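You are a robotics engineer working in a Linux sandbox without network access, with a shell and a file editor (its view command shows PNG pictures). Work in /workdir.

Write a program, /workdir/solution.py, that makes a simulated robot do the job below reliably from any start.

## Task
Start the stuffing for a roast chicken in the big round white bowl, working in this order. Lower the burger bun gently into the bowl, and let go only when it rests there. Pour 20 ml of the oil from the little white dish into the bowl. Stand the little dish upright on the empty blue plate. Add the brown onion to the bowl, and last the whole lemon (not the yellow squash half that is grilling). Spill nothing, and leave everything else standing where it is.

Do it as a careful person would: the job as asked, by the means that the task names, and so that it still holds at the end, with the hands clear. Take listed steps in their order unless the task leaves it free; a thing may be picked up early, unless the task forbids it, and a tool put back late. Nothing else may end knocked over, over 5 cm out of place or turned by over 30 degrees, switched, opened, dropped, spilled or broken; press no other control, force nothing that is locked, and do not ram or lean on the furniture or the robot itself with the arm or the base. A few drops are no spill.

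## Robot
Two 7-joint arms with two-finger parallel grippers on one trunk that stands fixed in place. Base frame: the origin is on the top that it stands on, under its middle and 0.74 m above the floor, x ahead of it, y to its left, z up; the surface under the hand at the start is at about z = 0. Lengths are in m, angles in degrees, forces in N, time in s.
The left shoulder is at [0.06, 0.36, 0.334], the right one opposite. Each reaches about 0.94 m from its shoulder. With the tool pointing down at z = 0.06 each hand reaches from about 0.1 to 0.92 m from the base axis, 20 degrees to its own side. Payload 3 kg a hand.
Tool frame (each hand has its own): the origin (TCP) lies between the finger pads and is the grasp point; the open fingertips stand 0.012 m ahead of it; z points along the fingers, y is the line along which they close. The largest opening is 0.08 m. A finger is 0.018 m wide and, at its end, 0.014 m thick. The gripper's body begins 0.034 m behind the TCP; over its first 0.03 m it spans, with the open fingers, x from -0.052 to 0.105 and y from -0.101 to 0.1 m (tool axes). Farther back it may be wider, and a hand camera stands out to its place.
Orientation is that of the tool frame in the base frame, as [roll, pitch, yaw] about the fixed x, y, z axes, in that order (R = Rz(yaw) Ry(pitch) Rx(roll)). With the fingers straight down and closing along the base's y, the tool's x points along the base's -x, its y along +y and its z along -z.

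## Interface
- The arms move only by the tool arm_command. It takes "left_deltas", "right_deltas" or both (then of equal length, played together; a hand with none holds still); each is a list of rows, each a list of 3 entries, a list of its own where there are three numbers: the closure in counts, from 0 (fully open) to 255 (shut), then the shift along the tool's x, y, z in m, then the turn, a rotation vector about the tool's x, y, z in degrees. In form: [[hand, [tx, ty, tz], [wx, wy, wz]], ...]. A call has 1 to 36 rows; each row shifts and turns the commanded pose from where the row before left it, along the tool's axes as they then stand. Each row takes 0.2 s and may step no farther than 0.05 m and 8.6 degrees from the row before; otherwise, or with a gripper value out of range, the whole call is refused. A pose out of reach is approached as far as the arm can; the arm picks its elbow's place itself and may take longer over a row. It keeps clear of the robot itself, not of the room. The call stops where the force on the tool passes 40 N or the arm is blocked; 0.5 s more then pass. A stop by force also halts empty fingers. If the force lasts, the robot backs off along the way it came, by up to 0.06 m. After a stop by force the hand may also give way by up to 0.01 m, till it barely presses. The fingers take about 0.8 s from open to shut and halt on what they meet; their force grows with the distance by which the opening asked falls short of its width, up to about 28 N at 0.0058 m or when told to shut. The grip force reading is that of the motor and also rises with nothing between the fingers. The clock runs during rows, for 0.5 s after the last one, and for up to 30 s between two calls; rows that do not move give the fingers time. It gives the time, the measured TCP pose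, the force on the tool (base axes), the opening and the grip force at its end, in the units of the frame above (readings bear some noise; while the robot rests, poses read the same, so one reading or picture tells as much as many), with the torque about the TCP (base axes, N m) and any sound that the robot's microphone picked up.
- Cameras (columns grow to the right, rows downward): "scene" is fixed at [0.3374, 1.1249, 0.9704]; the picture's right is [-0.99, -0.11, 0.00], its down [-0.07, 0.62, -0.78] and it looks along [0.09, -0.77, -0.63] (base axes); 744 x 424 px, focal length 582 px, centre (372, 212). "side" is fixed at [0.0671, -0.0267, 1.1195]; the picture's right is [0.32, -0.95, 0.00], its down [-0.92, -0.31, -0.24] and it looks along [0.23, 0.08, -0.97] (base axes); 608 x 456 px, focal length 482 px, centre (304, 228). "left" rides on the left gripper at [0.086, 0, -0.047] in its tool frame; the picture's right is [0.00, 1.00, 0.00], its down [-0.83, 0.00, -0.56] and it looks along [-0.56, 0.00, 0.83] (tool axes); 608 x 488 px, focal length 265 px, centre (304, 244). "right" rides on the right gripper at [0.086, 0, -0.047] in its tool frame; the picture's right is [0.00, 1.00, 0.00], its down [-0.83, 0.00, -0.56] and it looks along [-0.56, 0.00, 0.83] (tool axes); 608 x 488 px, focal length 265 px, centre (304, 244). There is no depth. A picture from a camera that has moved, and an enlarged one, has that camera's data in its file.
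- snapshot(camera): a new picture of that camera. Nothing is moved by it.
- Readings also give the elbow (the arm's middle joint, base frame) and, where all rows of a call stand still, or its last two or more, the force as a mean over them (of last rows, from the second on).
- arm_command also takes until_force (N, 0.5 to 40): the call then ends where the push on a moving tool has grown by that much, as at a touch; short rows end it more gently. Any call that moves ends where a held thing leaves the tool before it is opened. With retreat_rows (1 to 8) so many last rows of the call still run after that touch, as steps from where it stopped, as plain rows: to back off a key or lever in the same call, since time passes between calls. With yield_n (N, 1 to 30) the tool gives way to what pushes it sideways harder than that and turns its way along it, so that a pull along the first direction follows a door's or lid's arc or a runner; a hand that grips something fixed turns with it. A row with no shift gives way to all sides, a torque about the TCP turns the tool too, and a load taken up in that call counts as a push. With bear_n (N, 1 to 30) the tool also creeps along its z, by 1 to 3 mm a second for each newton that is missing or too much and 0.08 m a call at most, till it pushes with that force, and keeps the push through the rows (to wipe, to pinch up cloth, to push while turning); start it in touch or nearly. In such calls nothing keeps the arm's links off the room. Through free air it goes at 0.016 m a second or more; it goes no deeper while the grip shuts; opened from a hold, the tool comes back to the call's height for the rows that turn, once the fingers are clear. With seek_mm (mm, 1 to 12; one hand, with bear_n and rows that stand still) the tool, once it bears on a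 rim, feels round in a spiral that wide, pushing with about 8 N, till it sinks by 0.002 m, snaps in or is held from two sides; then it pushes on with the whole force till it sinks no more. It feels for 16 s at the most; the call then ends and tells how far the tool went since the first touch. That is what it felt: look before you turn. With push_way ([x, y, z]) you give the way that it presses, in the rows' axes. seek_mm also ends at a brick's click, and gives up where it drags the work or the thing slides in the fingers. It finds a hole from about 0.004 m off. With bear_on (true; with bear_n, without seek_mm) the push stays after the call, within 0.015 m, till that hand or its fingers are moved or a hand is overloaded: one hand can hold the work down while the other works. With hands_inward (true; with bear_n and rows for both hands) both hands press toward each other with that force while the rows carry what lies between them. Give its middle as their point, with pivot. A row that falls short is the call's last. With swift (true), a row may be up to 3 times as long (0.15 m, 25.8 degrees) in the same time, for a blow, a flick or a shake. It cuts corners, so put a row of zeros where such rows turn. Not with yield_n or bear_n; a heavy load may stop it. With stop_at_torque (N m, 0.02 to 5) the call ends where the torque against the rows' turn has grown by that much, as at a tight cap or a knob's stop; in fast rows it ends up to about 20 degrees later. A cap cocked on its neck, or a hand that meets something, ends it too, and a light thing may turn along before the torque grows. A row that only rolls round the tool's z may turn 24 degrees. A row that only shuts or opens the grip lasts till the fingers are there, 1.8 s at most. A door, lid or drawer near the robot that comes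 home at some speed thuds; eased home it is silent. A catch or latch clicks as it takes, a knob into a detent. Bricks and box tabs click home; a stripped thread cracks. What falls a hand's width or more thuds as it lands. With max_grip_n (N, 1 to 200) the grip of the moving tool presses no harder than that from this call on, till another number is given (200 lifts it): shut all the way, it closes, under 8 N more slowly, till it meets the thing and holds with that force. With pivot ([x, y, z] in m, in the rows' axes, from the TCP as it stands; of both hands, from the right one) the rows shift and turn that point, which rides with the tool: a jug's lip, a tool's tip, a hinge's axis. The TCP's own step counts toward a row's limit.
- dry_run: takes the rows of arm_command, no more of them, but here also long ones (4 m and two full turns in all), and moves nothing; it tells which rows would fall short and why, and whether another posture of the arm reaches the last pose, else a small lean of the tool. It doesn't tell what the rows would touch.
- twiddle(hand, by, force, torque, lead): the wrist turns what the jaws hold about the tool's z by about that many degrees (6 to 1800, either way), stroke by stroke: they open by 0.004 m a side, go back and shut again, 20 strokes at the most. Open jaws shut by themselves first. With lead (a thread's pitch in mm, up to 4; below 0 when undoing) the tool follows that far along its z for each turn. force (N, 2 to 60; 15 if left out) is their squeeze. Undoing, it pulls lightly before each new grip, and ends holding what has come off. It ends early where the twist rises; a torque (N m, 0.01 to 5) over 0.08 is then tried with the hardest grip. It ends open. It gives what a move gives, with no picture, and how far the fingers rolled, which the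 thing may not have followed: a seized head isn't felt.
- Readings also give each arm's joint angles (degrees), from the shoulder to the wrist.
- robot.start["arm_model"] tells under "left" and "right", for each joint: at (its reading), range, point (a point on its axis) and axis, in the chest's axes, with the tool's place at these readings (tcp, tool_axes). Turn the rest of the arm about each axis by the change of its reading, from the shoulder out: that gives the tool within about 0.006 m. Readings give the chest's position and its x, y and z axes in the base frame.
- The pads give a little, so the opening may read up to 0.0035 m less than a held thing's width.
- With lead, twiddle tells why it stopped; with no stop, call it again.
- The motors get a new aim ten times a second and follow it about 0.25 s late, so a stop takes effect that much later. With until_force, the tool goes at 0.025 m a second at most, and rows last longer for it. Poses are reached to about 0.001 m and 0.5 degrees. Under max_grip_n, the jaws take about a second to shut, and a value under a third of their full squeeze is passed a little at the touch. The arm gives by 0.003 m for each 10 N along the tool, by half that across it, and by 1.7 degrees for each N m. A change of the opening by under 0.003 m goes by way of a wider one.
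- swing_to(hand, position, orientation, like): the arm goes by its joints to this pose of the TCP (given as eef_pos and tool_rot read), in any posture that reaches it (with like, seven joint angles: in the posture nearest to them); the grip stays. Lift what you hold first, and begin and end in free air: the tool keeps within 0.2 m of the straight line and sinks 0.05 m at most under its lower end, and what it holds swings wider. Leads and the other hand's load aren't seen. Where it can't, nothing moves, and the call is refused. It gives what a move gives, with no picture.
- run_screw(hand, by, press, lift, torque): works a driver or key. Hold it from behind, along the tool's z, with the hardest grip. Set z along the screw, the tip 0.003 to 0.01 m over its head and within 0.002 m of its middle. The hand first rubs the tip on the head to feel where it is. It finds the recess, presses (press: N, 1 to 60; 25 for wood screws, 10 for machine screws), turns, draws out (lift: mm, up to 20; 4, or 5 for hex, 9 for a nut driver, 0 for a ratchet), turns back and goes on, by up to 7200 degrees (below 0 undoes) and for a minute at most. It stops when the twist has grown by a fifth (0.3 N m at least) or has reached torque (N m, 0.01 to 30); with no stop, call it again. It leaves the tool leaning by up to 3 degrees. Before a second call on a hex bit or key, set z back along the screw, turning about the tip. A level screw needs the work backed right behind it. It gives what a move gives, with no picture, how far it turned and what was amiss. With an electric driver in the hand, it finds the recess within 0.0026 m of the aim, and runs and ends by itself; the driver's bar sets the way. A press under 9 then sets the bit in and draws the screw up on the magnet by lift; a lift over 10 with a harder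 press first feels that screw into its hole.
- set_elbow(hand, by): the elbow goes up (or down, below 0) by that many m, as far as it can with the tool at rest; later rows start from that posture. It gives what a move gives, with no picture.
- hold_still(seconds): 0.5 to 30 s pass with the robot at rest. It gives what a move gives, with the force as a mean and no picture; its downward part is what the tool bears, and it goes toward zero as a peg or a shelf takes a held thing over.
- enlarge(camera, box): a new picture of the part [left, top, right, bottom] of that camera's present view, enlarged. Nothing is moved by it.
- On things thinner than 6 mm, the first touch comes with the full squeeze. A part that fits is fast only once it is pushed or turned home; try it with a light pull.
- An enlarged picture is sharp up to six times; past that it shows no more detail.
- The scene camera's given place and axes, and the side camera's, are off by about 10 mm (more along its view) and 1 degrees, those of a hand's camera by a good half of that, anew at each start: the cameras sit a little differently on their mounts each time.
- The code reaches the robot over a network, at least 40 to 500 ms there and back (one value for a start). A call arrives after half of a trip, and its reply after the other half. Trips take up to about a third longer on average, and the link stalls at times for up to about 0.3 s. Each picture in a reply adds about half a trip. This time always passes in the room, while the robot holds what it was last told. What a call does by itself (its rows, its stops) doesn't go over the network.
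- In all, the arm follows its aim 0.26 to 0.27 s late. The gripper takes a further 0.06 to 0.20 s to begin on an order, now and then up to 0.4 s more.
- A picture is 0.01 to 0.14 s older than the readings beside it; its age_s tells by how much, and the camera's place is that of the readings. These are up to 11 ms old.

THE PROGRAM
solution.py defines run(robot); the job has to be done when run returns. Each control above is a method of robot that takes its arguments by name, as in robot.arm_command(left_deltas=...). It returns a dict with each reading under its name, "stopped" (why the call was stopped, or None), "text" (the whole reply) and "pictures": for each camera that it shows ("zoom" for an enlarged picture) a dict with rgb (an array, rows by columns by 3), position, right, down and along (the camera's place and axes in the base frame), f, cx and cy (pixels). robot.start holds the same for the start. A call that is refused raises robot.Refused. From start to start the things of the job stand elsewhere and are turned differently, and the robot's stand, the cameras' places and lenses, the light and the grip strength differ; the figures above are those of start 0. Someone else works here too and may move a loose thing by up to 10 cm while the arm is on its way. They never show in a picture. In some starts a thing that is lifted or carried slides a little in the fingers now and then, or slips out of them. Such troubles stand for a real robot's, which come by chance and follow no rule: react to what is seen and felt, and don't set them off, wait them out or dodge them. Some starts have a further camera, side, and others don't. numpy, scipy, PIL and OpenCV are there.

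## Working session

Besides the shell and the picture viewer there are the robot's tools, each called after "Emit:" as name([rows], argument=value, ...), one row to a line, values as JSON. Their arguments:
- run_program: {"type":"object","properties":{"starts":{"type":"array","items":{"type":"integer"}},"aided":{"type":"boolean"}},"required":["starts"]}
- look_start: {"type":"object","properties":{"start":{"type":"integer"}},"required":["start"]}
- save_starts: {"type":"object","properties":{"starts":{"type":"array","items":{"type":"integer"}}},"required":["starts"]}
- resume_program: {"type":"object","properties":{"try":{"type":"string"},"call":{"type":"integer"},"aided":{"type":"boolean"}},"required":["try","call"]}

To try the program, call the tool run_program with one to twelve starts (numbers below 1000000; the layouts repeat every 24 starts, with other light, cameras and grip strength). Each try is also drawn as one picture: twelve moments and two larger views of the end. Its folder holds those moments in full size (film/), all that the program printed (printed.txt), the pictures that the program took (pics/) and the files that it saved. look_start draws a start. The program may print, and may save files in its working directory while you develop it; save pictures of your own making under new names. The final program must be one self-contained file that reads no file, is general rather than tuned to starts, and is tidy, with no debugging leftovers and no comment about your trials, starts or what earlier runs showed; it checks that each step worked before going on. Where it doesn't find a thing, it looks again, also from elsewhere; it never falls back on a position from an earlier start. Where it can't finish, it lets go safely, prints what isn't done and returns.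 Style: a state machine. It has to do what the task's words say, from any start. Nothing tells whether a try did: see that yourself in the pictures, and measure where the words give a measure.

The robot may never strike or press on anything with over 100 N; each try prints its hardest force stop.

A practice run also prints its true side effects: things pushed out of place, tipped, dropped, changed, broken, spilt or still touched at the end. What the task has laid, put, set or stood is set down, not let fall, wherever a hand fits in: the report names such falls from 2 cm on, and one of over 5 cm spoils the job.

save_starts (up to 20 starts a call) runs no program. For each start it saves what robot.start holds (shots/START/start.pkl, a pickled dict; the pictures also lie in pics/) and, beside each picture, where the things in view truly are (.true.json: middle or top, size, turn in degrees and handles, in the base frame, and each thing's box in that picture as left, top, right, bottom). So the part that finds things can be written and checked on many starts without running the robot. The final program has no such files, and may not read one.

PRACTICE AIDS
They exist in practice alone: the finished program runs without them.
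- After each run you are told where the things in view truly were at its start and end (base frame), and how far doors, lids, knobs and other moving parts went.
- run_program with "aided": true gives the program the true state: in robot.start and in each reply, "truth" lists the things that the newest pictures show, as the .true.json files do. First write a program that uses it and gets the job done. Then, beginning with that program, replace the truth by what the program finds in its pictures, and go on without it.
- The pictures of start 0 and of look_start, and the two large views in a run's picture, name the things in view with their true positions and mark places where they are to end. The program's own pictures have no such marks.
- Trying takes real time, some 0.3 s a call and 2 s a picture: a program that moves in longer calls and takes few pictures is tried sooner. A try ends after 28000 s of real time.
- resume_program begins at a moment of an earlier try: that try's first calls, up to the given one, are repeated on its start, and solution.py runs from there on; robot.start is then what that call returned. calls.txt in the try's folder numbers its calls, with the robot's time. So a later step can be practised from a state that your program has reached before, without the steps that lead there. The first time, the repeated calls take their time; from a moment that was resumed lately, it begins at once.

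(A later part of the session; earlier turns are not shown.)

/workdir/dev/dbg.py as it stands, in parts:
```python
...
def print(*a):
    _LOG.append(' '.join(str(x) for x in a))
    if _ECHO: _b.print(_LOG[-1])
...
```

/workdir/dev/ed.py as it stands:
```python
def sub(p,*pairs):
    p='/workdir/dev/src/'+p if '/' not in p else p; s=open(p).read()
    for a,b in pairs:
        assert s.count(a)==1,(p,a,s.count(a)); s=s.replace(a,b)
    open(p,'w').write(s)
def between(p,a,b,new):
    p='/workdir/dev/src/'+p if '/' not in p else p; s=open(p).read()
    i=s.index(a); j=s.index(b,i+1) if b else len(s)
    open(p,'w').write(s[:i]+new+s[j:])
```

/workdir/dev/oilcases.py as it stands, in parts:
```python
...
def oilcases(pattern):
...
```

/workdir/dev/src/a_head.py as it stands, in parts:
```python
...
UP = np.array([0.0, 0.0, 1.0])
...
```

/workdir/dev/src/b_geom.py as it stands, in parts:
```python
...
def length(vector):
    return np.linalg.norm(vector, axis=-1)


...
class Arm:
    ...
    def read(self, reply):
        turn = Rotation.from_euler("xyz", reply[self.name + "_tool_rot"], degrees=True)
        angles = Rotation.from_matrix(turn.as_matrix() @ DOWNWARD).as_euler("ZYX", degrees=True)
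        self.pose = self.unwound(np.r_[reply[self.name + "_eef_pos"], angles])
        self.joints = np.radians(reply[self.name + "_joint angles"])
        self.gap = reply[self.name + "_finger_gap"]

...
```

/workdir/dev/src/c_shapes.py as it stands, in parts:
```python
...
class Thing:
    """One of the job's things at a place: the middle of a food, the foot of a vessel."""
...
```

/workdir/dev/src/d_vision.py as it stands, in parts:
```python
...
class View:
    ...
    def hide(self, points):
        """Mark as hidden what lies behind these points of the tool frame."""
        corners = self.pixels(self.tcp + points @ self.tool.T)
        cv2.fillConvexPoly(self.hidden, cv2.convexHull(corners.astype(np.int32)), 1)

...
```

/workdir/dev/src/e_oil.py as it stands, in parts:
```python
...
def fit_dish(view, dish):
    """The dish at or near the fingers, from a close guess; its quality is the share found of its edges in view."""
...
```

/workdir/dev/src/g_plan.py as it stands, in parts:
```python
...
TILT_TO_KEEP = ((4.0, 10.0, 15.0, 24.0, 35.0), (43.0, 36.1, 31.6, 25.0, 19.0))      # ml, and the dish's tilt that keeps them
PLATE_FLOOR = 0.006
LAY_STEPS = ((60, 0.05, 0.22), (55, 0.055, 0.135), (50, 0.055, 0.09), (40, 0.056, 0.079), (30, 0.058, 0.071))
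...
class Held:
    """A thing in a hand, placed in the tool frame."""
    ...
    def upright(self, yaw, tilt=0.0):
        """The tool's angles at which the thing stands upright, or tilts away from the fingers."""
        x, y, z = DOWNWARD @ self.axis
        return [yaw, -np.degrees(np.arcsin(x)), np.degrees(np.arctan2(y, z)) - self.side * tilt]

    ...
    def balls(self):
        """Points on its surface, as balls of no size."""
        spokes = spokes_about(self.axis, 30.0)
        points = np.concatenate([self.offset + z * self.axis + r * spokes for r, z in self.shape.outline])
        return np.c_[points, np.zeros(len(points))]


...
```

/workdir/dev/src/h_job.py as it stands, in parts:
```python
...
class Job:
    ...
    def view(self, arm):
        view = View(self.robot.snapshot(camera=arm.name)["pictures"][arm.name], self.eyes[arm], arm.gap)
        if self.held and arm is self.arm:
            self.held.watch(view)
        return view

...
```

Emit:
run_program(starts=[17,18,19,20,22,23,5,8], aided=true)

```text
start 17: the program ran to its end; ended at 617 s after 355 calls; force stops 0; side effects: spilled 27 ml or g; oil dish was dropped, not set down; something was spilt; picture: runs/041_start17/film.png
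truly, at the start (base frame, m): burger bun middle [0.37, 0.028, 0.138]; white vegetable bowl middle [0.606, -0.328, 0.033], turned -82.0 degrees; white oil dish middle [0.34, -0.501, 0.015], turned 114.0 degrees; blue meat plate middle [0.63, 0.01, 0.013], turned -90.0 degrees; onion middle [0.227, 0.299, 0.039], turned -115.0 degrees; lemon middle [0.365, -0.278, 0.029]; yellow squash half middle [0.537, 0.28, 0.209], turned -90.0 degrees; barbecue sauce bottle flip lid middle [0.43, -0.64, 0.2], turned to -0.0 degrees (shut 0.0, open 150.0); barbecue sauce bottle middle [0.43, -0.64, 0.098], turned -10.0 degrees; drink can middle [0.37, 0.03, 0.058], turned -90.0 degrees; thick chicken breast middle [0.608, 0.385, 0.216]; lid middle [0.7, -0.63, 0.282], turned -70.0 degrees; dial middle [0.55, -0.63, 0.048], turned to 0.0 degrees (shut 0.0, open 355.0); salt shaker middle [0.63, -0.54, 0.044], turned -90.0 degrees; kitchen timer middle [0.55, -0.63, 0.017], turned -90.0 degrees; olive oil bottle middle [0.7, -0.63, 0.144], turned -70.0 degrees
truly, at the end (base frame, m): burger bun middle [0.37, 0.028, 0.138]; white vegetable bowl middle [0.609, -0.342, 0.033], turned -89.0 degrees; white oil dish middle [0.597, -0.312, 0.024], turned -164.0 degrees; blue meat plate middle [0.63, 0.01, 0.013], turned -90.0 degrees; onion middle [0.227, 0.299, 0.039], turned -115.0 degrees; lemon middle [0.365, -0.278, 0.029]; barbecue sauce bottle flip lid middle [0.43, -0.64, 0.2], turned to -0.0 degrees (shut 0.0, open 150.0); chicken strip middle [0.598, 0.508, 0.206]; flat chicken breast middle [0.616, 0.591, 0.21]; courgette piece middle [0.533, 0.661, 0.21], turned -96.0 degrees; cast iron grate middle [0.615, 0.482, 0.193], turned -85.0 degrees; lid middle [0.7, -0.63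, 0.282], turned -70.0 degrees; thick chicken breast middle [0.608, 0.385, 0.216]; courgette piece middle [0.589, 0.669, 0.212], turned -82.0 degrees; courgette piece middle [0.658, 0.689, 0.21], turned -88.0 degrees; yellow squash half middle [0.537, 0.28, 0.209], turned -90.0 degrees
truly, parts that move: barbecue sauce bottle flip lid turns from 0 (shut) to 150 (open) degrees: -0 at the start, -0 to -0 on the way, -0 at the end; dial turns from 0 (shut) to 355 (open) degrees: 0 at the start, 0 to 0 on the way, 0 at the end
Not done: the oil is not poured; the dish is not on the plate; the onion is not in the bowl; the lemon is not in the bowlAmiss: the dish slipped out of the fingers, so oil may be spilt; the dish slipped out of the fingers, so oil may be spilt setbacks 6

start 18: the program ran to its end; ended at 139 s after 61 calls; force stops 0; side effects: spilled 21 ml or g; something was spilt; picture: runs/041_start18/film.png
truly, at the start (base frame, m): burger bun middle [0.37, 0.128, 0.138]; white vegetable bowl middle [0.54, -0.161, 0.033], turned -93.0 degrees; white oil dish middle [0.345, -0.405, 0.015], turned -153.0 degrees; blue meat plate middle [0.63, 0.11, 0.013], turned -90.0 degrees; onion middle [0.25, 0.392, 0.039], turned 132.0 degrees; lemon middle [0.295, -0.25, 0.029]; yellow squash half middle [0.537, 0.38, 0.209], turned -90.0 degrees; thick chicken breast middle [0.608, 0.485, 0.216]; barbecue sauce bottle flip lid middle [0.43, -0.54, 0.2], turned to -0.0 degrees (shut 0.0, open 150.0); lid middle [0.7, -0.53, 0.282], turned -70.0 degrees; drink can middle [0.37, 0.13, 0.058], turned -90.0 degrees; salt shaker middle [0.63, -0.44, 0.044], turned -90.0 degrees; pepper mill middle [0.72, -0.45, 0.09], turned -90.0 degrees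; barbecue sauce bottle middle [0.43, -0.54, 0.098], turned -10.0 degrees; olive oil bottle middle [0.7, -0.53, 0.144], turned -70.0 degrees; dial middle [0.55, -0.53, 0.048], turned to 0.0 degrees (shut 0.0, open 355.0)
truly, at the end (base frame, m): burger bun middle [0.37, 0.128, 0.138]; white vegetable bowl middle [0.54, -0.161, 0.033], turned -93.0 degrees; white oil dish middle [0.345, -0.405, 0.015], turned -157.0 degrees; blue meat plate middle [0.63, 0.11, 0.013], turned -90.0 degrees; onion middle [0.25, 0.392, 0.039], turned 132.0 degrees; lemon middle [0.295, -0.25, 0.029]; barbecue sauce bottle flip lid middle [0.43, -0.54, 0.2], turned to -0.0 degrees (shut 0.0, open 150.0); barbecue sauce bottle middle [0.43, -0.54, 0.098], turned -10.0 degrees; dial middle [0.55, -0.53, 0.048], turned to 0.0 degrees (shut 0.0, open 355.0); kitchen timer middle [0.55, -0.53, 0.017], turned -90.0 degrees; salt shaker middle [0.63, -0.44, 0.044], turned -90.0 degrees; thick chicken breast middle [0.608, 0.485, 0.216]; chicken strip middle [0.598, 0.608, 0.206]; yellow squash half middle [0.537, 0.38, 0.209], turned -90.0 degrees; cast iron grate middle [0.615, 0.582, 0.193], turned -85.0 degrees; olive oil bottle middle [0.7, -0.53, 0.144], turned -70.0 degrees
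truly, parts that move: barbecue sauce bottle flip lid turns from 0 (shut) to 150 (open) degrees: -0 at the start, -0 to -0 on the way, -0 at the end; dial turns from 0 (shut) to 355 (open) degrees: 0 at the start, 0 to 0 on the way, 0 at the end
Not done: the dish is not on the plate; the onion is not in the bowl; the lemon is not in the bowl setbacks 0

start 19: the program ran to its end; ended at 136 s after 61 calls; force stops 0; side effects: spilled 20 ml or g; something was spilt; picture: runs/041_start19/film.png
truly, at the start (base frame, m): burger bun middle [0.37, 0.028, 0.138]; white vegetable bowl middle [0.665, -0.313, 0.033], turned 159.0 degrees; white oil dish middle [0.436, -0.305, 0.015], turned -44.0 degrees; blue meat plate middle [0.63, 0.01, 0.013], turned -90.0 degrees; onion middle [0.231, 0.264, 0.039], turned 71.0 degrees; lemon middle [0.284, -0.256, 0.029]; yellow squash half middle [0.537, 0.28, 0.209], turned -90.0 degrees; barbecue sauce bottle flip lid middle [0.43, -0.64, 0.2], turned to -0.0 degrees (shut 0.0, open 150.0); thick chicken breast middle [0.608, 0.385, 0.216]; drink can middle [0.37, 0.03, 0.058], turned -90.0 degrees; lid middle [0.7, -0.63, 0.282], turned -70.0 degrees; barbecue sauce bottle middle [0.43, -0.64, 0.098], turned -10.0 degrees; salt shaker middle [0.63, -0.54, 0.044], turned -90.0 degrees; cast iron grate middle [0.615, 0.482, 0.193], turned -85.0 degrees; dial middle [0.55, -0.63, 0.048], turned to 0.0 degrees (shut 0.0, open 355.0)
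truly, at the end (base frame, m): burger bun middle [0.37, 0.028, 0.138]; white vegetable bowl middle [0.665, -0.313, 0.033], turned 159.0 degrees; white oil dish middle [0.435, -0.304, 0.015], turned -44.0 degrees; blue meat plate middle [0.63, 0.01, 0.013], turned -90.0 degrees; onion middle [0.231, 0.264, 0.039], turned 71.0 degrees; lemon middle [0.284, -0.256, 0.029]; salt shaker middle [0.63, -0.54, 0.044], turned -90.0 degrees; barbecue sauce bottle middle [0.43, -0.64, 0.098], turned -10.0 degrees; chicken strip middle [0.598, 0.508, 0.206]; flat chicken breast middle [0.616, 0.591, 0.21]; courgette piece middle [0.533, 0.661, 0.21], turned -96.0 degrees; cast iron grate middle [0.615, 0.482, 0.193], turned -85.0 degrees; thick chicken breast middle [0.608, 0.385, 0.216]; courgette piece middle [0.589, 0.669, 0.212], turned -82.0 degrees; pepper mill middle [0.72, -0.55, 0.09], turned -90.0 degrees; courgette piece middle [0.658, 0.689, 0.21], turned -88.0 degrees
truly, parts that move: barbecue sauce bottle flip lid turns from 0 (shut) to 150 (open) degrees: -0 at the start, -0 to -0 on the way, -0 at the end; dial turns from 0 (shut) to 355 (open) degrees: 0 at the start, 0 to 0 on the way, 0 at the end
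Not done: the dish is not on the plate; the onion is not in the bowl; the lemon is not in the bowl setbacks 0

start 20: the program ran to its end; ended at 115 s after 59 calls; force stops 0; side effects: spilled 22 ml or g; something was spilt; picture: runs/041_start20/film.png
truly, at the start (base frame, m): burger bun middle [0.32, 0.078, 0.138]; white vegetable bowl middle [0.518, -0.262, 0.033], turned -154.0 degrees; white oil dish middle [0.261, -0.28, 0.015], turned 117.0 degrees; blue meat plate middle [0.58, 0.06, 0.013], turned -90.0 degrees; onion middle [0.246, 0.271, 0.039], turned 19.0 degrees; lemon middle [0.299, -0.125, 0.029]; yellow squash half middle [0.487, 0.33, 0.209], turned -90.0 degrees; lid middle [0.65, -0.58, 0.282], turned -70.0 degrees; drink can middle [0.32, 0.08, 0.058], turned -90.0 degrees; barbecue sauce bottle flip lid middle [0.38, -0.59, 0.2], turned to -0.0 degrees (shut 0.0, open 150.0); salt shaker middle [0.58, -0.49, 0.044], turned -90.0 degrees; pepper mill middle [0.67, -0.5, 0.09], turned -90.0 degrees; thick chicken breast middle [0.558, 0.435, 0.216]; olive oil bottle middle [0.65, -0.58, 0.144], turned -70.0 degrees; barbecue sauce bottle middle [0.38, -0.59, 0.098], turned -10.0 degrees; dial middle [0.5, -0.58, 0.048], turned to 0.0 degrees (shut 0.0, open 355.0)
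truly, at the end (base frame, m): burger bun middle [0.32, 0.078, 0.138]; white vegetable bowl middle [0.518, -0.262, 0.033], turned -154.0 degrees; white oil dish middle [0.26, -0.281, 0.015], turned 116.0 degrees; blue meat plate middle [0.58, 0.06, 0.013], turned -90.0 degrees; onion middle [0.246, 0.271, 0.039], turned 19.0 degrees; lemon middle [0.299, -0.125, 0.029]; lid middle [0.65, -0.58, 0.282], turned -70.0 degrees; barbecue sauce bottle flip lid middle [0.38, -0.59, 0.2], turned to -0.0 degrees (shut 0.0, open 150.0); drink can middle [0.32, 0.08, 0.058], turned -90.0 degrees; barbecue sauce bottle middle [0.38, -0.59, 0.098], turned -10.0 degrees; olive oil bottle middle [0.65, -0.58, 0.144], turned -70.0 degrees; salt shaker middle [0.58, -0.49, 0.044], turned -90.0 degrees; dial middle [0.5, -0.58, 0.048], turned to 0.0 degrees (shut 0.0, open 355.0)
truly, parts that move: barbecue sauce bottle flip lid turns from 0 (shut) to 150 (open) degrees: -0 at the start, -0 to -0 on the way, -0 at the end; dial turns from 0 (shut) to 355 (open) degrees: 0 at the start, 0 to 0 on the way, 0 at the end
Not done: the dish is not on the plate; the onion is not in the bowl; the lemon is not in the bowl setbacks 0

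start 22: the program ran to its end; ended at 129 s after 61 calls; force stops 0; side effects: spilled 21 ml or g; something was spilt; picture: runs/041_start22/film.png
truly, at the start (base frame, m): burger bun middle [0.37, 0.028, 0.138]; white vegetable bowl middle [0.598, -0.267, 0.033], turned 100.0 degrees; white oil dish middle [0.237, -0.571, 0.015], turned -114.0 degrees; blue meat plate middle [0.63, 0.01, 0.013], turned -90.0 degrees; onion middle [0.242, 0.184, 0.039], turned -67.0 degrees; lemon middle [0.354, -0.277, 0.029]; barbecue sauce bottle flip lid middle [0.43, -0.64, 0.2], turned to -0.0 degrees (shut 0.0, open 150.0); yellow squash half middle [0.537, 0.28, 0.209], turned -90.0 degrees; barbecue sauce bottle middle [0.43, -0.64, 0.098], turned -10.0 degrees; lid middle [0.7, -0.63, 0.282], turned -70.0 degrees; dial middle [0.55, -0.63, 0.048], turned to 0.0 degrees (shut 0.0, open 355.0); salt shaker middle [0.63, -0.54, 0.044], turned -90.0 degrees; kitchen timer middle [0.55, -0.63, 0.017], turned -90.0 degrees; olive oil bottle middle [0.7, -0.63, 0.144], turned -70.0 degrees; thick chicken breast middle [0.608, 0.385, 0.216]; drink can middle [0.37, 0.03, 0.058], turned -90.0 degrees
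truly, at the end (base frame, m): burger bun middle [0.37, 0.028, 0.138]; white vegetable bowl middle [0.598, -0.267, 0.033], turned 100.0 degrees; white oil dish middle [0.234, -0.572, 0.015], turned -113.0 degrees; blue meat plate middle [0.63, 0.01, 0.013], turned -90.0 degrees; onion middle [0.242, 0.184, 0.039], turned -67.0 degrees; lemon middle [0.354, -0.277, 0.029]; barbecue sauce bottle flip lid middle [0.43, -0.64, 0.2], turned to -0.0 degrees (shut 0.0, open 150.0); barbecue sauce bottle middle [0.43, -0.64, 0.098], turned -10.0 degrees; dial middle [0.55, -0.63, 0.048], turned to 0.0 degrees (shut 0.0, open 355.0); kitchen timer middle [0.55, -0.63, 0.017], turned -90.0 degrees; cast iron grate middle [0.615, 0.482, 0.193], turned -85.0 degrees; thick chicken breast middle [0.608, 0.385, 0.216]; yellow squash half middle [0.537, 0.28, 0.209], turned -90.0 degrees; gas grill middle [0.615, 0.482, 0.103], turned -85.0 degrees; salt shaker middle [0.63, -0.54, 0.044], turned -90.0 degrees; olive oil bottle middle [0.7, -0.63, 0.144], turned -70.0 degrees
truly, parts that move: barbecue sauce bottle flip lid turns from 0 (shut) to 150 (open) degrees: -0 at the start, -0 to -0 on the way, -0 at the end; dial turns from 0 (shut) to 355 (open) degrees: 0 at the start, 0 to 0 on the way, 0 at the end
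Not done: the dish is not on the plate; the onion is not in the bowl; the lemon is not in the bowl setbacks 0

start 23: the program ran to its end; ended at 143 s after 68 calls; force stops 0; side effects: spilled 20 ml or g; something was spilt; picture: runs/041_start23/film.png
truly, at the start (base frame, m): burger bun middle [0.37, 0.228, 0.138]; white vegetable bowl middle [0.694, -0.092, 0.033], turned -179.0 degrees; white oil dish middle [0.387, -0.255, 0.015], turned -159.0 degrees; blue meat plate middle [0.63, 0.21, 0.013], turned -90.0 degrees; onion middle [0.23, 0.323, 0.039], turned -106.0 degrees; lemon middle [0.433, -0.011, 0.029]; lid middle [0.7, -0.43, 0.282], turned -70.0 degrees; yellow squash half middle [0.537, 0.48, 0.209], turned -90.0 degrees; drink can middle [0.37, 0.23, 0.058], turned -90.0 degrees; pepper mill middle [0.72, -0.35, 0.09], turned -90.0 degrees; thick chicken breast middle [0.608, 0.585, 0.216]; olive oil bottle middle [0.7, -0.43, 0.144], turned -70.0 degrees; salt shaker middle [0.63, -0.34, 0.044], turned -90.0 degrees; barbecue sauce bottle flip lid middle [0.43, -0.44, 0.2], turned to -0.0 degrees (shut 0.0, open 150.0)
truly, at the end (base frame, m): burger bun middle [0.37, 0.228, 0.138]; white vegetable bowl middle [0.694, -0.092, 0.033], turned -179.0 degrees; white oil dish middle [0.387, -0.255, 0.015], turned -149.0 degrees; blue meat plate middle [0.63, 0.21, 0.013], turned -90.0 degrees; onion middle [0.23, 0.323, 0.039], turned -106.0 degrees; lemon middle [0.433, -0.011, 0.029]; barbecue sauce bottle flip lid middle [0.43, -0.44, 0.2], turned to -0.0 degrees (shut 0.0, open 150.0); barbecue sauce bottle middle [0.43, -0.44, 0.098], turned -10.0 degrees; dial middle [0.55, -0.43, 0.048], turned to 0.0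 degrees (shut 0.0, open 355.0); kitchen timer middle [0.55, -0.43, 0.017], turned -90.0 degrees; salt shaker middle [0.63, -0.34, 0.044], turned -90.0 degrees; lid middle [0.7, -0.43, 0.282], turned -70.0 degrees; olive oil bottle middle [0.7, -0.43, 0.144], turned -70.0 degrees; pepper mill middle [0.72, -0.35, 0.09], turned -90.0 degrees
truly, parts that move: barbecue sauce bottle flip lid turns from 0 (shut) to 150 (open) degrees: -0 at the start, -0 to -0 on the way, -0 at the end; dial turns from 0 (shut) to 355 (open) degrees: 0 at the start, 0 to 0 on the way, 0 at the end
Not done: the dish is not on the plate; the onion is not in the bowl; the lemon is not in the bowl setbacks 0

start 5: the program ran to its end; ended at 125 s after 60 calls; force stops 0; side effects: spilled 21 ml or g; something was spilt; picture: runs/041_start5/film.png
truly, at the start (base frame, m): burger bun middle [0.37, 0.128, 0.138]; white vegetable bowl middle [0.645, -0.255, 0.033], turned 93.0 degrees; white oil dish middle [0.327, -0.384, 0.015], turned -37.0 degrees; blue meat plate middle [0.63, 0.11, 0.013], turned -90.0 degrees; onion middle [0.282, 0.34, 0.039], turned 11.0 degrees; lemon middle [0.356, -0.136, 0.029]; lid middle [0.7, -0.53, 0.282], turned -70.0 degrees; barbecue sauce bottle flip lid middle [0.43, -0.54, 0.2], turned to -0.0 degrees (shut 0.0, open 150.0); yellow squash half middle [0.537, 0.38, 0.209], turned -90.0 degrees; salt shaker middle [0.63, -0.44, 0.044], turned -90.0 degrees; thick chicken breast middle [0.608, 0.485, 0.216]; pepper mill middle [0.72, -0.45, 0.09], turned -90.0 degrees; olive oil bottle middle [0.7, -0.53, 0.144], turned -70.0 degrees; barbecue sauce bottle middle [0.43, -0.54, 0.098], turned -10.0 degrees; dial middle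 [0.55, -0.53, 0.048], turned to 0.0 degrees (shut 0.0, open 355.0); kitchen timer middle [0.55, -0.53, 0.017], turned -90.0 degrees
truly, at the end (base frame, m): burger bun middle [0.37, 0.128, 0.138]; white vegetable bowl middle [0.645, -0.255, 0.033], turned 93.0 degrees; white oil dish middle [0.327, -0.384, 0.015], turned -39.0 degrees; blue meat plate middle [0.63, 0.11, 0.013], turned -90.0 degrees; onion middle [0.282, 0.34, 0.039], turned 11.0 degrees; lemon middle [0.356, -0.136, 0.029]; barbecue sauce bottle flip lid middle [0.43, -0.54, 0.2], turned to -0.0 degrees (shut 0.0, open 150.0); barbecue sauce bottle middle [0.43, -0.54, 0.098], turned -10.0 degrees; dial middle [0.55, -0.53, 0.048], turned to 0.0 degrees (shut 0.0, open 355.0); kitchen timer middle [0.55, -0.53, 0.017], turned -90.0 degrees; salt shaker middle [0.63, -0.44, 0.044], turned -90.0 degrees; thick chicken breast middle [0.608, 0.485, 0.216]; chicken strip middle [0.598, 0.608, 0.206]; yellow squash half middle [0.537, 0.38, 0.209], turned -90.0 degrees; cast iron grate middle [0.615, 0.582, 0.193], turned -85.0 degrees; flat chicken breast middle [0.616, 0.691, 0.21]
truly, parts that move: barbecue sauce bottle flip lid turns from 0 (shut) to 150 (open) degrees: -0 at the start, -0 to -0 on the way, -0 at the end; dial turns from 0 (shut) to 355 (open) degrees: 0 at the start, 0 to 0 on the way, 0 at the end
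Not done: the dish is not on the plate; the onion is not in the bowl; the lemon is not in the bowl setbacks 0

start 8: the program ran to its end; ended at 125 s after 59 calls; force stops 0; side effects: spilled 19 ml or g; something was spilt; picture: runs/041_start8/film.png
truly, at the start (base frame, m): burger bun middle [0.32, 0.128, 0.138]; white vegetable bowl middle [0.622, -0.178, 0.033], turned -20.0 degrees; white oil dish middle [0.28, -0.414, 0.015], turned 81.0 degrees; blue meat plate middle [0.58, 0.11, 0.013], turned -90.0 degrees; onion middle [0.261, 0.407, 0.039], turned 17.0 degrees; lemon middle [0.337, -0.171, 0.029]; yellow squash half middle [0.487, 0.38, 0.209], turned -90.0 degrees; barbecue sauce bottle flip lid middle [0.38, -0.54, 0.2], turned to -0.0 degrees (shut 0.0, open 150.0); lid middle [0.65, -0.53, 0.282], turned -70.0 degrees; drink can middle [0.32, 0.13, 0.058], turned -90.0 degrees; thick chicken breast middle [0.558, 0.485, 0.216]; salt shaker middle [0.58, -0.44, 0.044], turned -90.0 degrees; pepper mill middle [0.67, -0.45, 0.09], turned -90.0 degrees; barbecue sauce bottle middle [0.38, -0.54, 0.098], turned -10.0 degrees; olive oil bottle middle [0.65, -0.53, 0.144], turned -70.0 degrees; dial middle [0.5, -0.53, 0.048], turned to 0.0 degrees (shut 0.0, open 355.0)
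truly, at the end (base frame, m): burger bun middle [0.32, 0.128, 0.138]; white vegetable bowl middle [0.622, -0.178, 0.033], turned -20.0 degrees; white oil dish middle [0.28, -0.412, 0.015], turned 79.0 degrees; blue meat plate middle [0.58, 0.11, 0.013], turned -90.0 degrees; onion middle [0.261, 0.407, 0.039], turned 17.0 degrees; lemon middle [0.337, -0.171, 0.029]; barbecue sauce bottle flip lid middle [0.38, -0.54, 0.2], turned to -0.0 degrees (shut 0.0, open 150.0); barbecue sauce bottle middle [0.38, -0.54, 0.098], turned -10.0 degrees; dial middle [0.5, -0.53, 0.048], turned to 0.0 degrees (shut 0.0, open 355.0); kitchen timer middle [0.5, -0.53, 0.017], turned -90.0 degrees; lid middle [0.65, -0.53, 0.282], turned -70.0 degrees; salt shaker middle [0.58, -0.44, 0.044], turned -90.0 degrees; pepper mill middle [0.67, -0.45, 0.09], turned -90.0 degrees; olive oil bottle middle [0.65, -0.53, 0.144], turned -70.0 degrees
truly, parts that move: barbecue sauce bottle flip lid turns from 0 (shut) to 150 (open) degrees: -0 at the start, -0 to -0 on the way, -0 at the end; dial turns from 0 (shut) to 355 (open) degrees: 0 at the start, 0 to 0 on the way, 0 at the end
Not done: the dish is not on the plate; the onion is not in the bowl; the lemon is not in the bowl setbacks 0
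```

```bash
cd /workdir; grep -v "swin\|hold\|   oil None" runs/041_start17/log.txt | awk '/== survey/{s=1;print;next} /^==|^[a-z]/{s=0} !s' | cut -c1-190 | sed 's/ J([-0-9,]*)//' | head -120
```

```text
== survey #0 t=0 todo=['bun']
spot [ 0.42 -0.14  0.  ] 0.11999225027183577
== pick #19 t=24 todo=['oil']
   oil 0.0 keep None
   look dish #23 at(339,-501,0) q1.00 err(-1,0,0) 
   plan right best 0.70 took 0.70 end (319,-536,29) (-30,0,16)
    #25 45s arm_ r (303,-562,135) gap 20.6/0.1 F[-0.2, 0.5, 0.7]  
   oil 36.5 keep None
   oil 36.9 keep None
   look dish #27 at(340,-501,0) q1.00 err(0,0,0) 
    #28 48s arm_ r (315,-544,62) gap 20.6/0.0 F[-0.3, 0.3, -0.6]  
   oil 35.6 keep None
   oil 34.8 keep None
   look dish #30 at(341,-501,0) q0.94 err(1,0,0) 
    #31 52s arm_ r (321,-536,30) gap 20.6/0.0 F[-0.2, 0.3, 0.2]  
    #32 54s arm_ r (321,-536,30) gap 6.5/0.0 F[0.01, 0.14, -0.12]  
    #33 56s arm_ r (321,-536,30) gap 4.8/10.0 F[-0.08, -0.14, -0.06]  
    #35 62s arm_ r (321,-537,110) gap 5.5/7.4 F[0.1, -0.7, -1.1]  
      truth dish (340,-501,15)->(336,-511,66) tilt 33 inhand(0,16,50)
   watch #36 true(0,17,50) tilt 33 held(0,35,26) tilt 0.1
== carry #36 t=62 todo=['oil']
   plan right best 0.21 took 0.21 end (460,-71,142) (150,0,-15)
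    #38 68s arm_ r (447,-403,231) gap 0.0/23.4 F[0.8, -0.5, -0.6] STOP stopped in row 26 (right hand): the held thing left the tool; the commanded pose is now the 
      truth dish (336,-511,66)->(461,-386,15)  inhand(-22,-56,209)
carry: the dish is not between the fingers
== recover #38 t=68 todo=['oil']
    #40 71s arm_ r (446,-403,231) gap 20.1/0.1 F[-0.08, -0.3, 0.29]  
    #41 74s arm_ r (454,-411,330) gap 20.1/0.0 F[0.2, -0.6, -0.3]  
    #42 76s arm_ r (458,-411,461) gap 20.1/0.1 F[0.3, 0.4, -0.2]  
== survey #45 t=86 todo=['oil']
== pick #64 t=110 todo=['oil']
   oil 5.4 keep 16.1
   oil 5.1 keep 16.1
   look dish #68 at(461,-386,0) q1.00 err(0,0,0) 
   plan right best 1.21 took 1.21 end (461,-345,29) (180,0,16)
    #70 134s arm_ r (462,-315,135) gap 20.0/0.1 F[-0.7, 0.2, -0.4]  
   look dish #73 NOT SEEN
== seek #73 t=136 todo=['oil']
    #74 140s arm_ r (462,-314,360) gap 20.0/0.0 F[1.2, -0.1, 0.4]  
   oil 4.3 keep 16.1
   oil 3.9 keep 16.1
   look dish #76 at(461,-386,0) q0.96 err(0,0,0) 
== pick #76 t=141 todo=['oil']
    #77 143s arm_ r (462,-314,460) gap 20.0/0.1 F[-0.6, 0.7, -0.3]  
   oil 5.4 keep 16.1
   oil 4.3 keep 16.1
   look dish #80 at(461,-386,0) q1.00 err(0,0,0) 
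   plan right best 1.54 took 1.54 end (454,-345,29) (10,0,-16)
    #82 154s arm_ r (450,-316,134) gap 20.0/0.0 F[-0.6, 0.1, -0.7]  
   oil 6.8 keep 16.1
   oil 5.9 keep 16.1
   look dish #84 at(461,-386,0) q1.00 err(0,0,0) 
    #85 157s arm_ r (452,-336,62) gap 20.0/0.0 F[-0.2, 0.7, -0.8]  
   look dish #88 NOT SEEN
    #89 162s arm_ r (449,-317,135) gap 20.0/0.1 F[-0.2, -0.8, 0.3]  
   oil 6.8 keep 16.1
   oil 6.2 keep 16.1
   look dish #91 at(461,-386,0) q1.00 err(0,0,0) 
    #92 165s arm_ r (452,-336,62) gap 20.0/0.1 F[-0.6, -0.2, 0.1]  
    #93 167s arm_ r (454,-346,29) gap 20.0/0.0 F[0.4, -0.4, -0.3]  
    #94 169s arm_ r (454,-346,29) gap 7.7/0.1 F[0.06, -0.18, -0.21]  
    #95 171s arm_ r (454,-346,29) gap 3.4/9.5 F[-0.14, -0.23, 1.97]  
    #97 176s arm_ r (454,-346,109) gap 3.4/9.8 F[0.4, -0.5, -1.5]  
      truth dish (461,-386,15)->(461,-385,94)  inhand(0,-34,25)
   watch #98 true(0,-34,25) tilt 0 held(-1,-35,24) tilt 0.2
== carry #98 t=176 todo=['oil']
   plan right best 0.04 took 0.04 end (593,-303,155) (30,0,27)
    #100 182s arm_ r (583,-285,189) gap 0.2/0.1 F[-0.4, 0.4, -0.1] STOP stopped in row 22 (right hand): the held thing left the tool; the commanded pose is now the me
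      truth dish (461,-385,94)->(590,-299,24)  inhand(0,30,163)
carry: the dish is not between the fingers
== recover #100 t=182 todo=['oil']
    #102 185s arm_ r (583,-285,189) gap 20.1/0.0 F[0.26, -0.22, 0.22]  
    #103 188s arm_ r (578,-275,288) gap 20.1/0.1 F[-0.2, 0.4, -0.7]  
    #104 190s arm_ r (579,-275,460) gap 20.1/0.0 F[-0.4, -0.1, -0.3]  
== survey #107 t=201 todo=['oil']
== pick #126 t=223 todo=['oil']
   oil 4.0 keep -13.5
   oil 2.7 keep -13.5
   look dish #130 at(590,-301,0) q1.00 err(0,-2,0) 
   plan right best 6.16 took 6.16 end (559,-327,29) (130,0,-16)
    #132 246s arm_ r (535,-347,135) gap 20.2/0.0 F[0.1, 0.9, 0.6]  
   look dish #135 NOT SEEN
== seek #135 t=247 todo=['oil']
    #136 251s arm_ r (534,-348,360) gap 20.2/0.1 F[0.1, 0.0, -0.8]  
   look dish #139 NOT SEEN
    #140 256s arm_ r (535,-346,360) gap 20.2/0.0 F[-0.7, -0.8, -0.6]  
   look dish #143 NOT SEEN
    #144 261s arm_ r (534,-346,419) gap 20.2/0.1 F[0.1, 0.1, 0.2]  
   look dish #147 NOT SEEN
pick: the dish is not in sight
== recover #147 t=262 todo=['oil']
    #149 265s arm_ r (535,-346,460) gap 20.2/0.0 F[-0.9, -0.4, -0.3]  
== survey #152 t=276 todo=['oil']
== pick #171 t=299 todo=['oil']
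   oil 4.0 keep -13.5
   oil 2.3 keep -13.5
   look dish #175 at(590,-300,0) q1.00 err(0,-1,0) 
   plan right best 6.34 took 6.34 end (559,-327,29) (-50,0,16)
    #177 320s arm_ r (535,-345,136) gap 20.1/0.1 F[-0.2, -0.3, 0.2]  
   oil 6.8 keep -13.5
   oil 3.9 keep -13.5
   look dish #179 at(595,-300,0) q1.00 err(5,-1,0) 
    #180 324s arm_ r (556,-334,62) gap 20.1/0.1 F[-0.9, -0.5, 0.2]  
   oil 7.1 keep -13.5
   oil 3.1 keep -13.5
   look dish #182 at(600,-301,0) q0.81 err(10,-2,0) 
    #183 327s arm_ r (564,-331,49) gap 20.1/0.1 F[0.3, 0.7, 0.6] STOP stopped in row 4 (right hand): the force on the tool changed by as much as was asked; the commanded
pick: something was touched on the way to the dish
== recover #183 t=327 todo=['oil']
    #185 332s arm_ r (555,-338,149) gap 20.1/0.1 F[0.7, 0.1, -0.7]  
    #186 335s arm_ r (557,-338,461) gap 20.1/0.1 F[0.1, 0.4, 0.5]  
== survey #189 t=348 todo=['oil']
== pick #208 t=371 todo=['oil']
   oil 4.0 keep -14.7
   oil 2.1 keep -14.7
   look dish #212 at(591,-301,0) q0.97 err(1,-2,0) 
   plan right best 7.07 took 7.07 end (629,-287,29) (-70,0,-16)
    #214 394s arm_ r (658,-276,135) gap 20.1/0.1 F[0.6, -0.6, 0.1]  
   look dish #217 NOT SEEN
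== seek #217 t=395 todo=['oil']
```

```bash
cd /workdir; cat dev/oilcases.py; grep -n "def watch" -A12 dev/src/g_plan.py
```

```text
exec(open('/workdir/dev/lib.py').read())
import pickle
def oilcases(pattern):
    out=[]
    for d in sorted(glob.glob(pattern)):
        try: C=pickle.load(open(d+'/cases.pkl','rb'))
        except FileNotFoundError: continue
        P=runpics(d); used=set()
        for c in C:
            e=nominal_eye(); e.__dict__.update(c['eye'])
            for i,p in enumerate(P):
                if p['cam']!=c['hand'] or i in used: continue
                given=np.array([p[k] for k in('right','down','along')]); tool=Rotation.from_matrix(given.T@e.given_frame).as_matrix()
                if length(np.array(p['position'])-tool@e.given_place-c['tcp'])<2e-4 and (not used or i>max(used)):
                    used.add(i); c=dict(c,pic=p,view=View(p,e,c['gap']),dir=d); out.append(c); break
    return out
def grip_thing(c):
    v=c['view']; o,a=c['gripped']; return Thing('dish',v.tcp+v.tool@o,v.tool@a)
def crop(c,im,k=3):
    v=c['view']; u=v.pixels(grip_thing(c).at+.02*UP); x0,y0=int(u[0]-135)*k,int(u[1]-95)*k
    im=cv2.copyMakeBorder(im,600,600,600,600,cv2.BORDER_CONSTANT)
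    return im[y0+600:y0+600+200*k,x0+600:x0+600+270*k]
39:    def watch(self, view):
40-        """Follow a dish's slides in the hand's picture, and mark what the held thing hides."""
41-        if self.name == "dish":
42-            offset, axis = self.gripped
43-            guesses = [Thing("dish", view.tcp + view.tool @ (offset + slide * UP), view.tool @ axis)
44-                       for slide in (0.0, 0.004, 0.008, 0.012, 0.016)]
45-            dish = max((fit_dish(view, guess) for guess in guesses), key=lambda dish: dish.quality)
46-            if dish.quality > 0.68:
47-                self.offset, self.axis = (dish.at - view.tcp) @ view.tool, dish.axis @ view.tool
48-        view.hide(self.balls()[:, :3])
49-
50-    def upright(self, yaw, tilt=0.0):
51-        """The tool's angles at which the thing stands upright, or tilts away from the fingers."""
```

```bash
cd /workdir; cat > /tmp/e3.py <<'EOF'
exec(open('/workdir/dev/ed.py').read())
between('g_plan.py','    def watch(self, view):','    def upright(','''    def slipped(self, view, slide, droop):
        """The thing as it would be after sliding along the fingers and drooping about their tips."""
        (offset, axis), tip = self.gripped, 0.012 * UP
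        turn = Rotation.from_euler("x", droop * np.sign(offset[1]), degrees=True)
        offset, axis = tip + turn.apply(offset + slide * UP - tip), turn.apply(axis)
        return Thing(self.name, view.tcp + view.tool @ offset, view.tool @ axis)

    def watch(self, view):
        """Follow a dish's slides in the hand's picture, and mark what the held thing hides."""
        if self.name == "dish":
            dish = max((fit_dish(view, self.slipped(view, *slip)) for slip in SLIPS), key=lambda fit: fit.quality)
            if dish.quality > 0.68:
                self.offset, self.axis = (dish.at - view.tcp) @ view.tool, dish.axis @ view.tool
        view.hide(self.balls()[:, :3])

''')
sub('g_plan.py',('PLATE_FLOOR = ','SLIPS = ((0.0, 0), (0.004, 0), (0.008, 0), (0.012, 0), (0.01, 8), (0.01, 16), (0.01, 24), (0.009, 33))     # m, degrees\nPLATE_FLOOR = '))
EOF
python3 /tmp/e3.py; cd dev; cat > t_watch.py <<'EOF'
exec(open('/workdir/dev/oilcases.py').read())
import time
n=0; E=[]; Q=[]
for pat in ('037*','038*','039*','040*','041*'):
  for c in oilcases('/workdir/runs/'+pat):
    h=Held.__new__(Held); h.name='dish'; h.gripped=c['gripped']; v=c['view']; t=time.time()
    fits=[fit_dish(v,h.slipped(v,*s)) for s in SLIPS]; k=int(np.argmax([f.quality for f in fits])); d=fits[k]; t=time.time()-t
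    e=(d.at+.015*d.axis-v.tcp)@v.tool-c['true']; tilt=np.degrees(np.arccos(d.axis[2])); n+=1; Q.append(d.quality)
    if d.quality>.68: E.append([*e*1e3,tilt-(c['tilt'] or 0)])
    if d.quality<=.68 or length(e)>.004 or abs(tilt-(c['tilt'] or 0))>2.5 or c['true'][2]>.035:
        print(c['dir'][14:],c['n'],'true',np.round(c['true']*1e3),c['tilt'],'fit',k,'q%.2f'%d.quality,np.round(e*1e3,1),'%.1f'%tilt)
print(n,np.mean(E,0),np.std(E,0),np.percentile(Q,[1,5,25,50]),t)
EOF
time python3 t_watch.py
```

```text
037_start225 130 true [  0. -22.  46.] 22 fit 6 q0.89 [ 1.5  1.2 -3.7] 22.7
037_start225 133 true [ -0. -22.  48.] 23 fit 6 q0.83 [ 1.1  0.4 -3. ] 23.4
039_start16 162 true [ 1. 31. 38.] 6 fit 4 q0.88 [ 0.7 -0.4 -2.6] 6.0
039_start16 166 true [ 0. 30. 38.] 3 fit 4 q0.97 [ 1.1  0.2 -2.4] 2.8
039_start16 169 true [ 0. 22. 47.] 18 fit 6 q0.89 [ 1.8  0.2 -2.9] 17.7
041_start17 36 true [ 0. 17. 50.] 33 fit 7 q0.80 [ 0.7 -0.5 -2.5] 33.2
041_start20 46 true [-1. 32. 25.] 27 fit 0 q0.75 [-1.   4.1  0.9] 25.9
209 [-0.036   0.1236 -0.9299  0.0477] [0.7183 0.7381 0.9883 0.5807] [0.7598 0.7983 0.8889 0.9259] 0.1942894458770752<string>:594: RuntimeWarning: invalid value encountered in arccos

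real	1m23.263s
user	1m20.304s
sys	0m1.887s
```

```bash
cd /workdir; ls runs/035_start100 runs/039_start13; for d in runs/032_* runs/037_* runs/038_* runs/039_*; do echo -n "$d "; grep "TRUTH lemon\|truth lemon" $d/log.txt | tail -3 | sed 's/.*lemon//; s/inhand.*//; s/tilt.*//' | tr '\n' ' '; echo; done | cut -c1-170; ls runs/039_start13/pics | tail -4
```

```text
runs/035_start100:
calls.txt
cases.pkl
film
film.png
log.txt
pics
printed.txt
solution.py

runs/039_start13:
calls.txt
cases.pkl
film
film.png
log.txt
pics
printed.txt
solution.py
runs/032_start17  (597,-273,92)->(598,-273,69)    (598,-273,69)->(598,-273,57)    (598,-273,57)->(599,-274,54)   
runs/032_start18  (550,-111,197)->(549,-109,96)    (549,-109,96)->(549,-107,74)    (549,-107,74)->(548,-108,50)   
runs/032_start19  (654,-250,94)->(653,-248,70)    (653,-248,70)->(654,-249,66)    (654,-249,66)->(658,-255,48)   
runs/032_start20  (527,-200,102)->(527,-200,79)    (527,-200,79)->(526,-201,70)    (526,-201,70)->(527,-202,67)   
runs/032_start21  (570,-36,102)->(568,-36,78)    (568,-36,78)->(569,-37,72)    (569,-37,72)->(575,-41,60)   
runs/032_start22  (570,-221,198)->(570,-219,93)    (570,-219,93)->(570,-217,69)    (570,-217,69)->(571,-218,55)   
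runs/032_start23  (726,-148,102)->(725,-147,78)    (725,-147,78)->(726,-146,69)    (726,-146,69)->(725,-144,65)   
runs/037_start225  (654,-62,101)->(655,-64,79)    (655,-64,79)->(656,-64,70)    (656,-64,70)->(656,-67,62)   
runs/038_start100  (639,-207,71)->(639,-206,67)    (639,-206,67)->(641,-210,58)    (641,-210,58)->(644,-211,55)   
runs/038_start13 
runs/038_start19  (725,-334,99)->(723,-330,77)    (723,-330,77)->(723,-333,72)    (723,-333,72)->(719,-334,57)   
runs/038_start22  (658,-287,95)->(658,-287,72)    (658,-287,72)->(658,-287,61)    (658,-287,61)->(659,-276,47)   
runs/038_start3  (564,-186,78)->(563,-186,74)    (563,-186,74)->(568,-177,58)    (568,-177,58)->(571,-174,55)   
runs/038_start8  (633,-115,101)->(632,-113,79)    (632,-113,79)->(632,-113,70)    (632,-113,70)->(649,-125,46)   
runs/039_start100  (624,-209,99)->(622,-210,76)    (622,-210,76)->(623,-211,67)    (623,-211,67)->(628,-209,64)   
runs/039_start11  (594,-220,107)->(593,-221,82)    (593,-221,82)->(594,-222,70)    (594,-222,70)->(593,-215,66)   
runs/039_start13  (577,-171,80)->(577,-170,71)    (577,-170,71)->(580,-164,68)    (580,-164,68)->(581,-161,67)   
runs/039_start16  (532,-137,198)->(532,-137,97)    (532,-137,97)->(533,-138,74)    (533,-138,74)->(532,-137,53)   
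runs/039_start21  (549,-45,77)->(549,-45,70)    (549,-45,70)->(555,-42,64)    (555,-42,64)->(582,-38,50)   
runs/039_start5  (614,-197,94)->(614,-197,70)    (614,-197,70)->(614,-198,65)    (614,-198,65)->(619,-198,54)   
359_left.json
359_left.png
366_left.json
366_left.png
```

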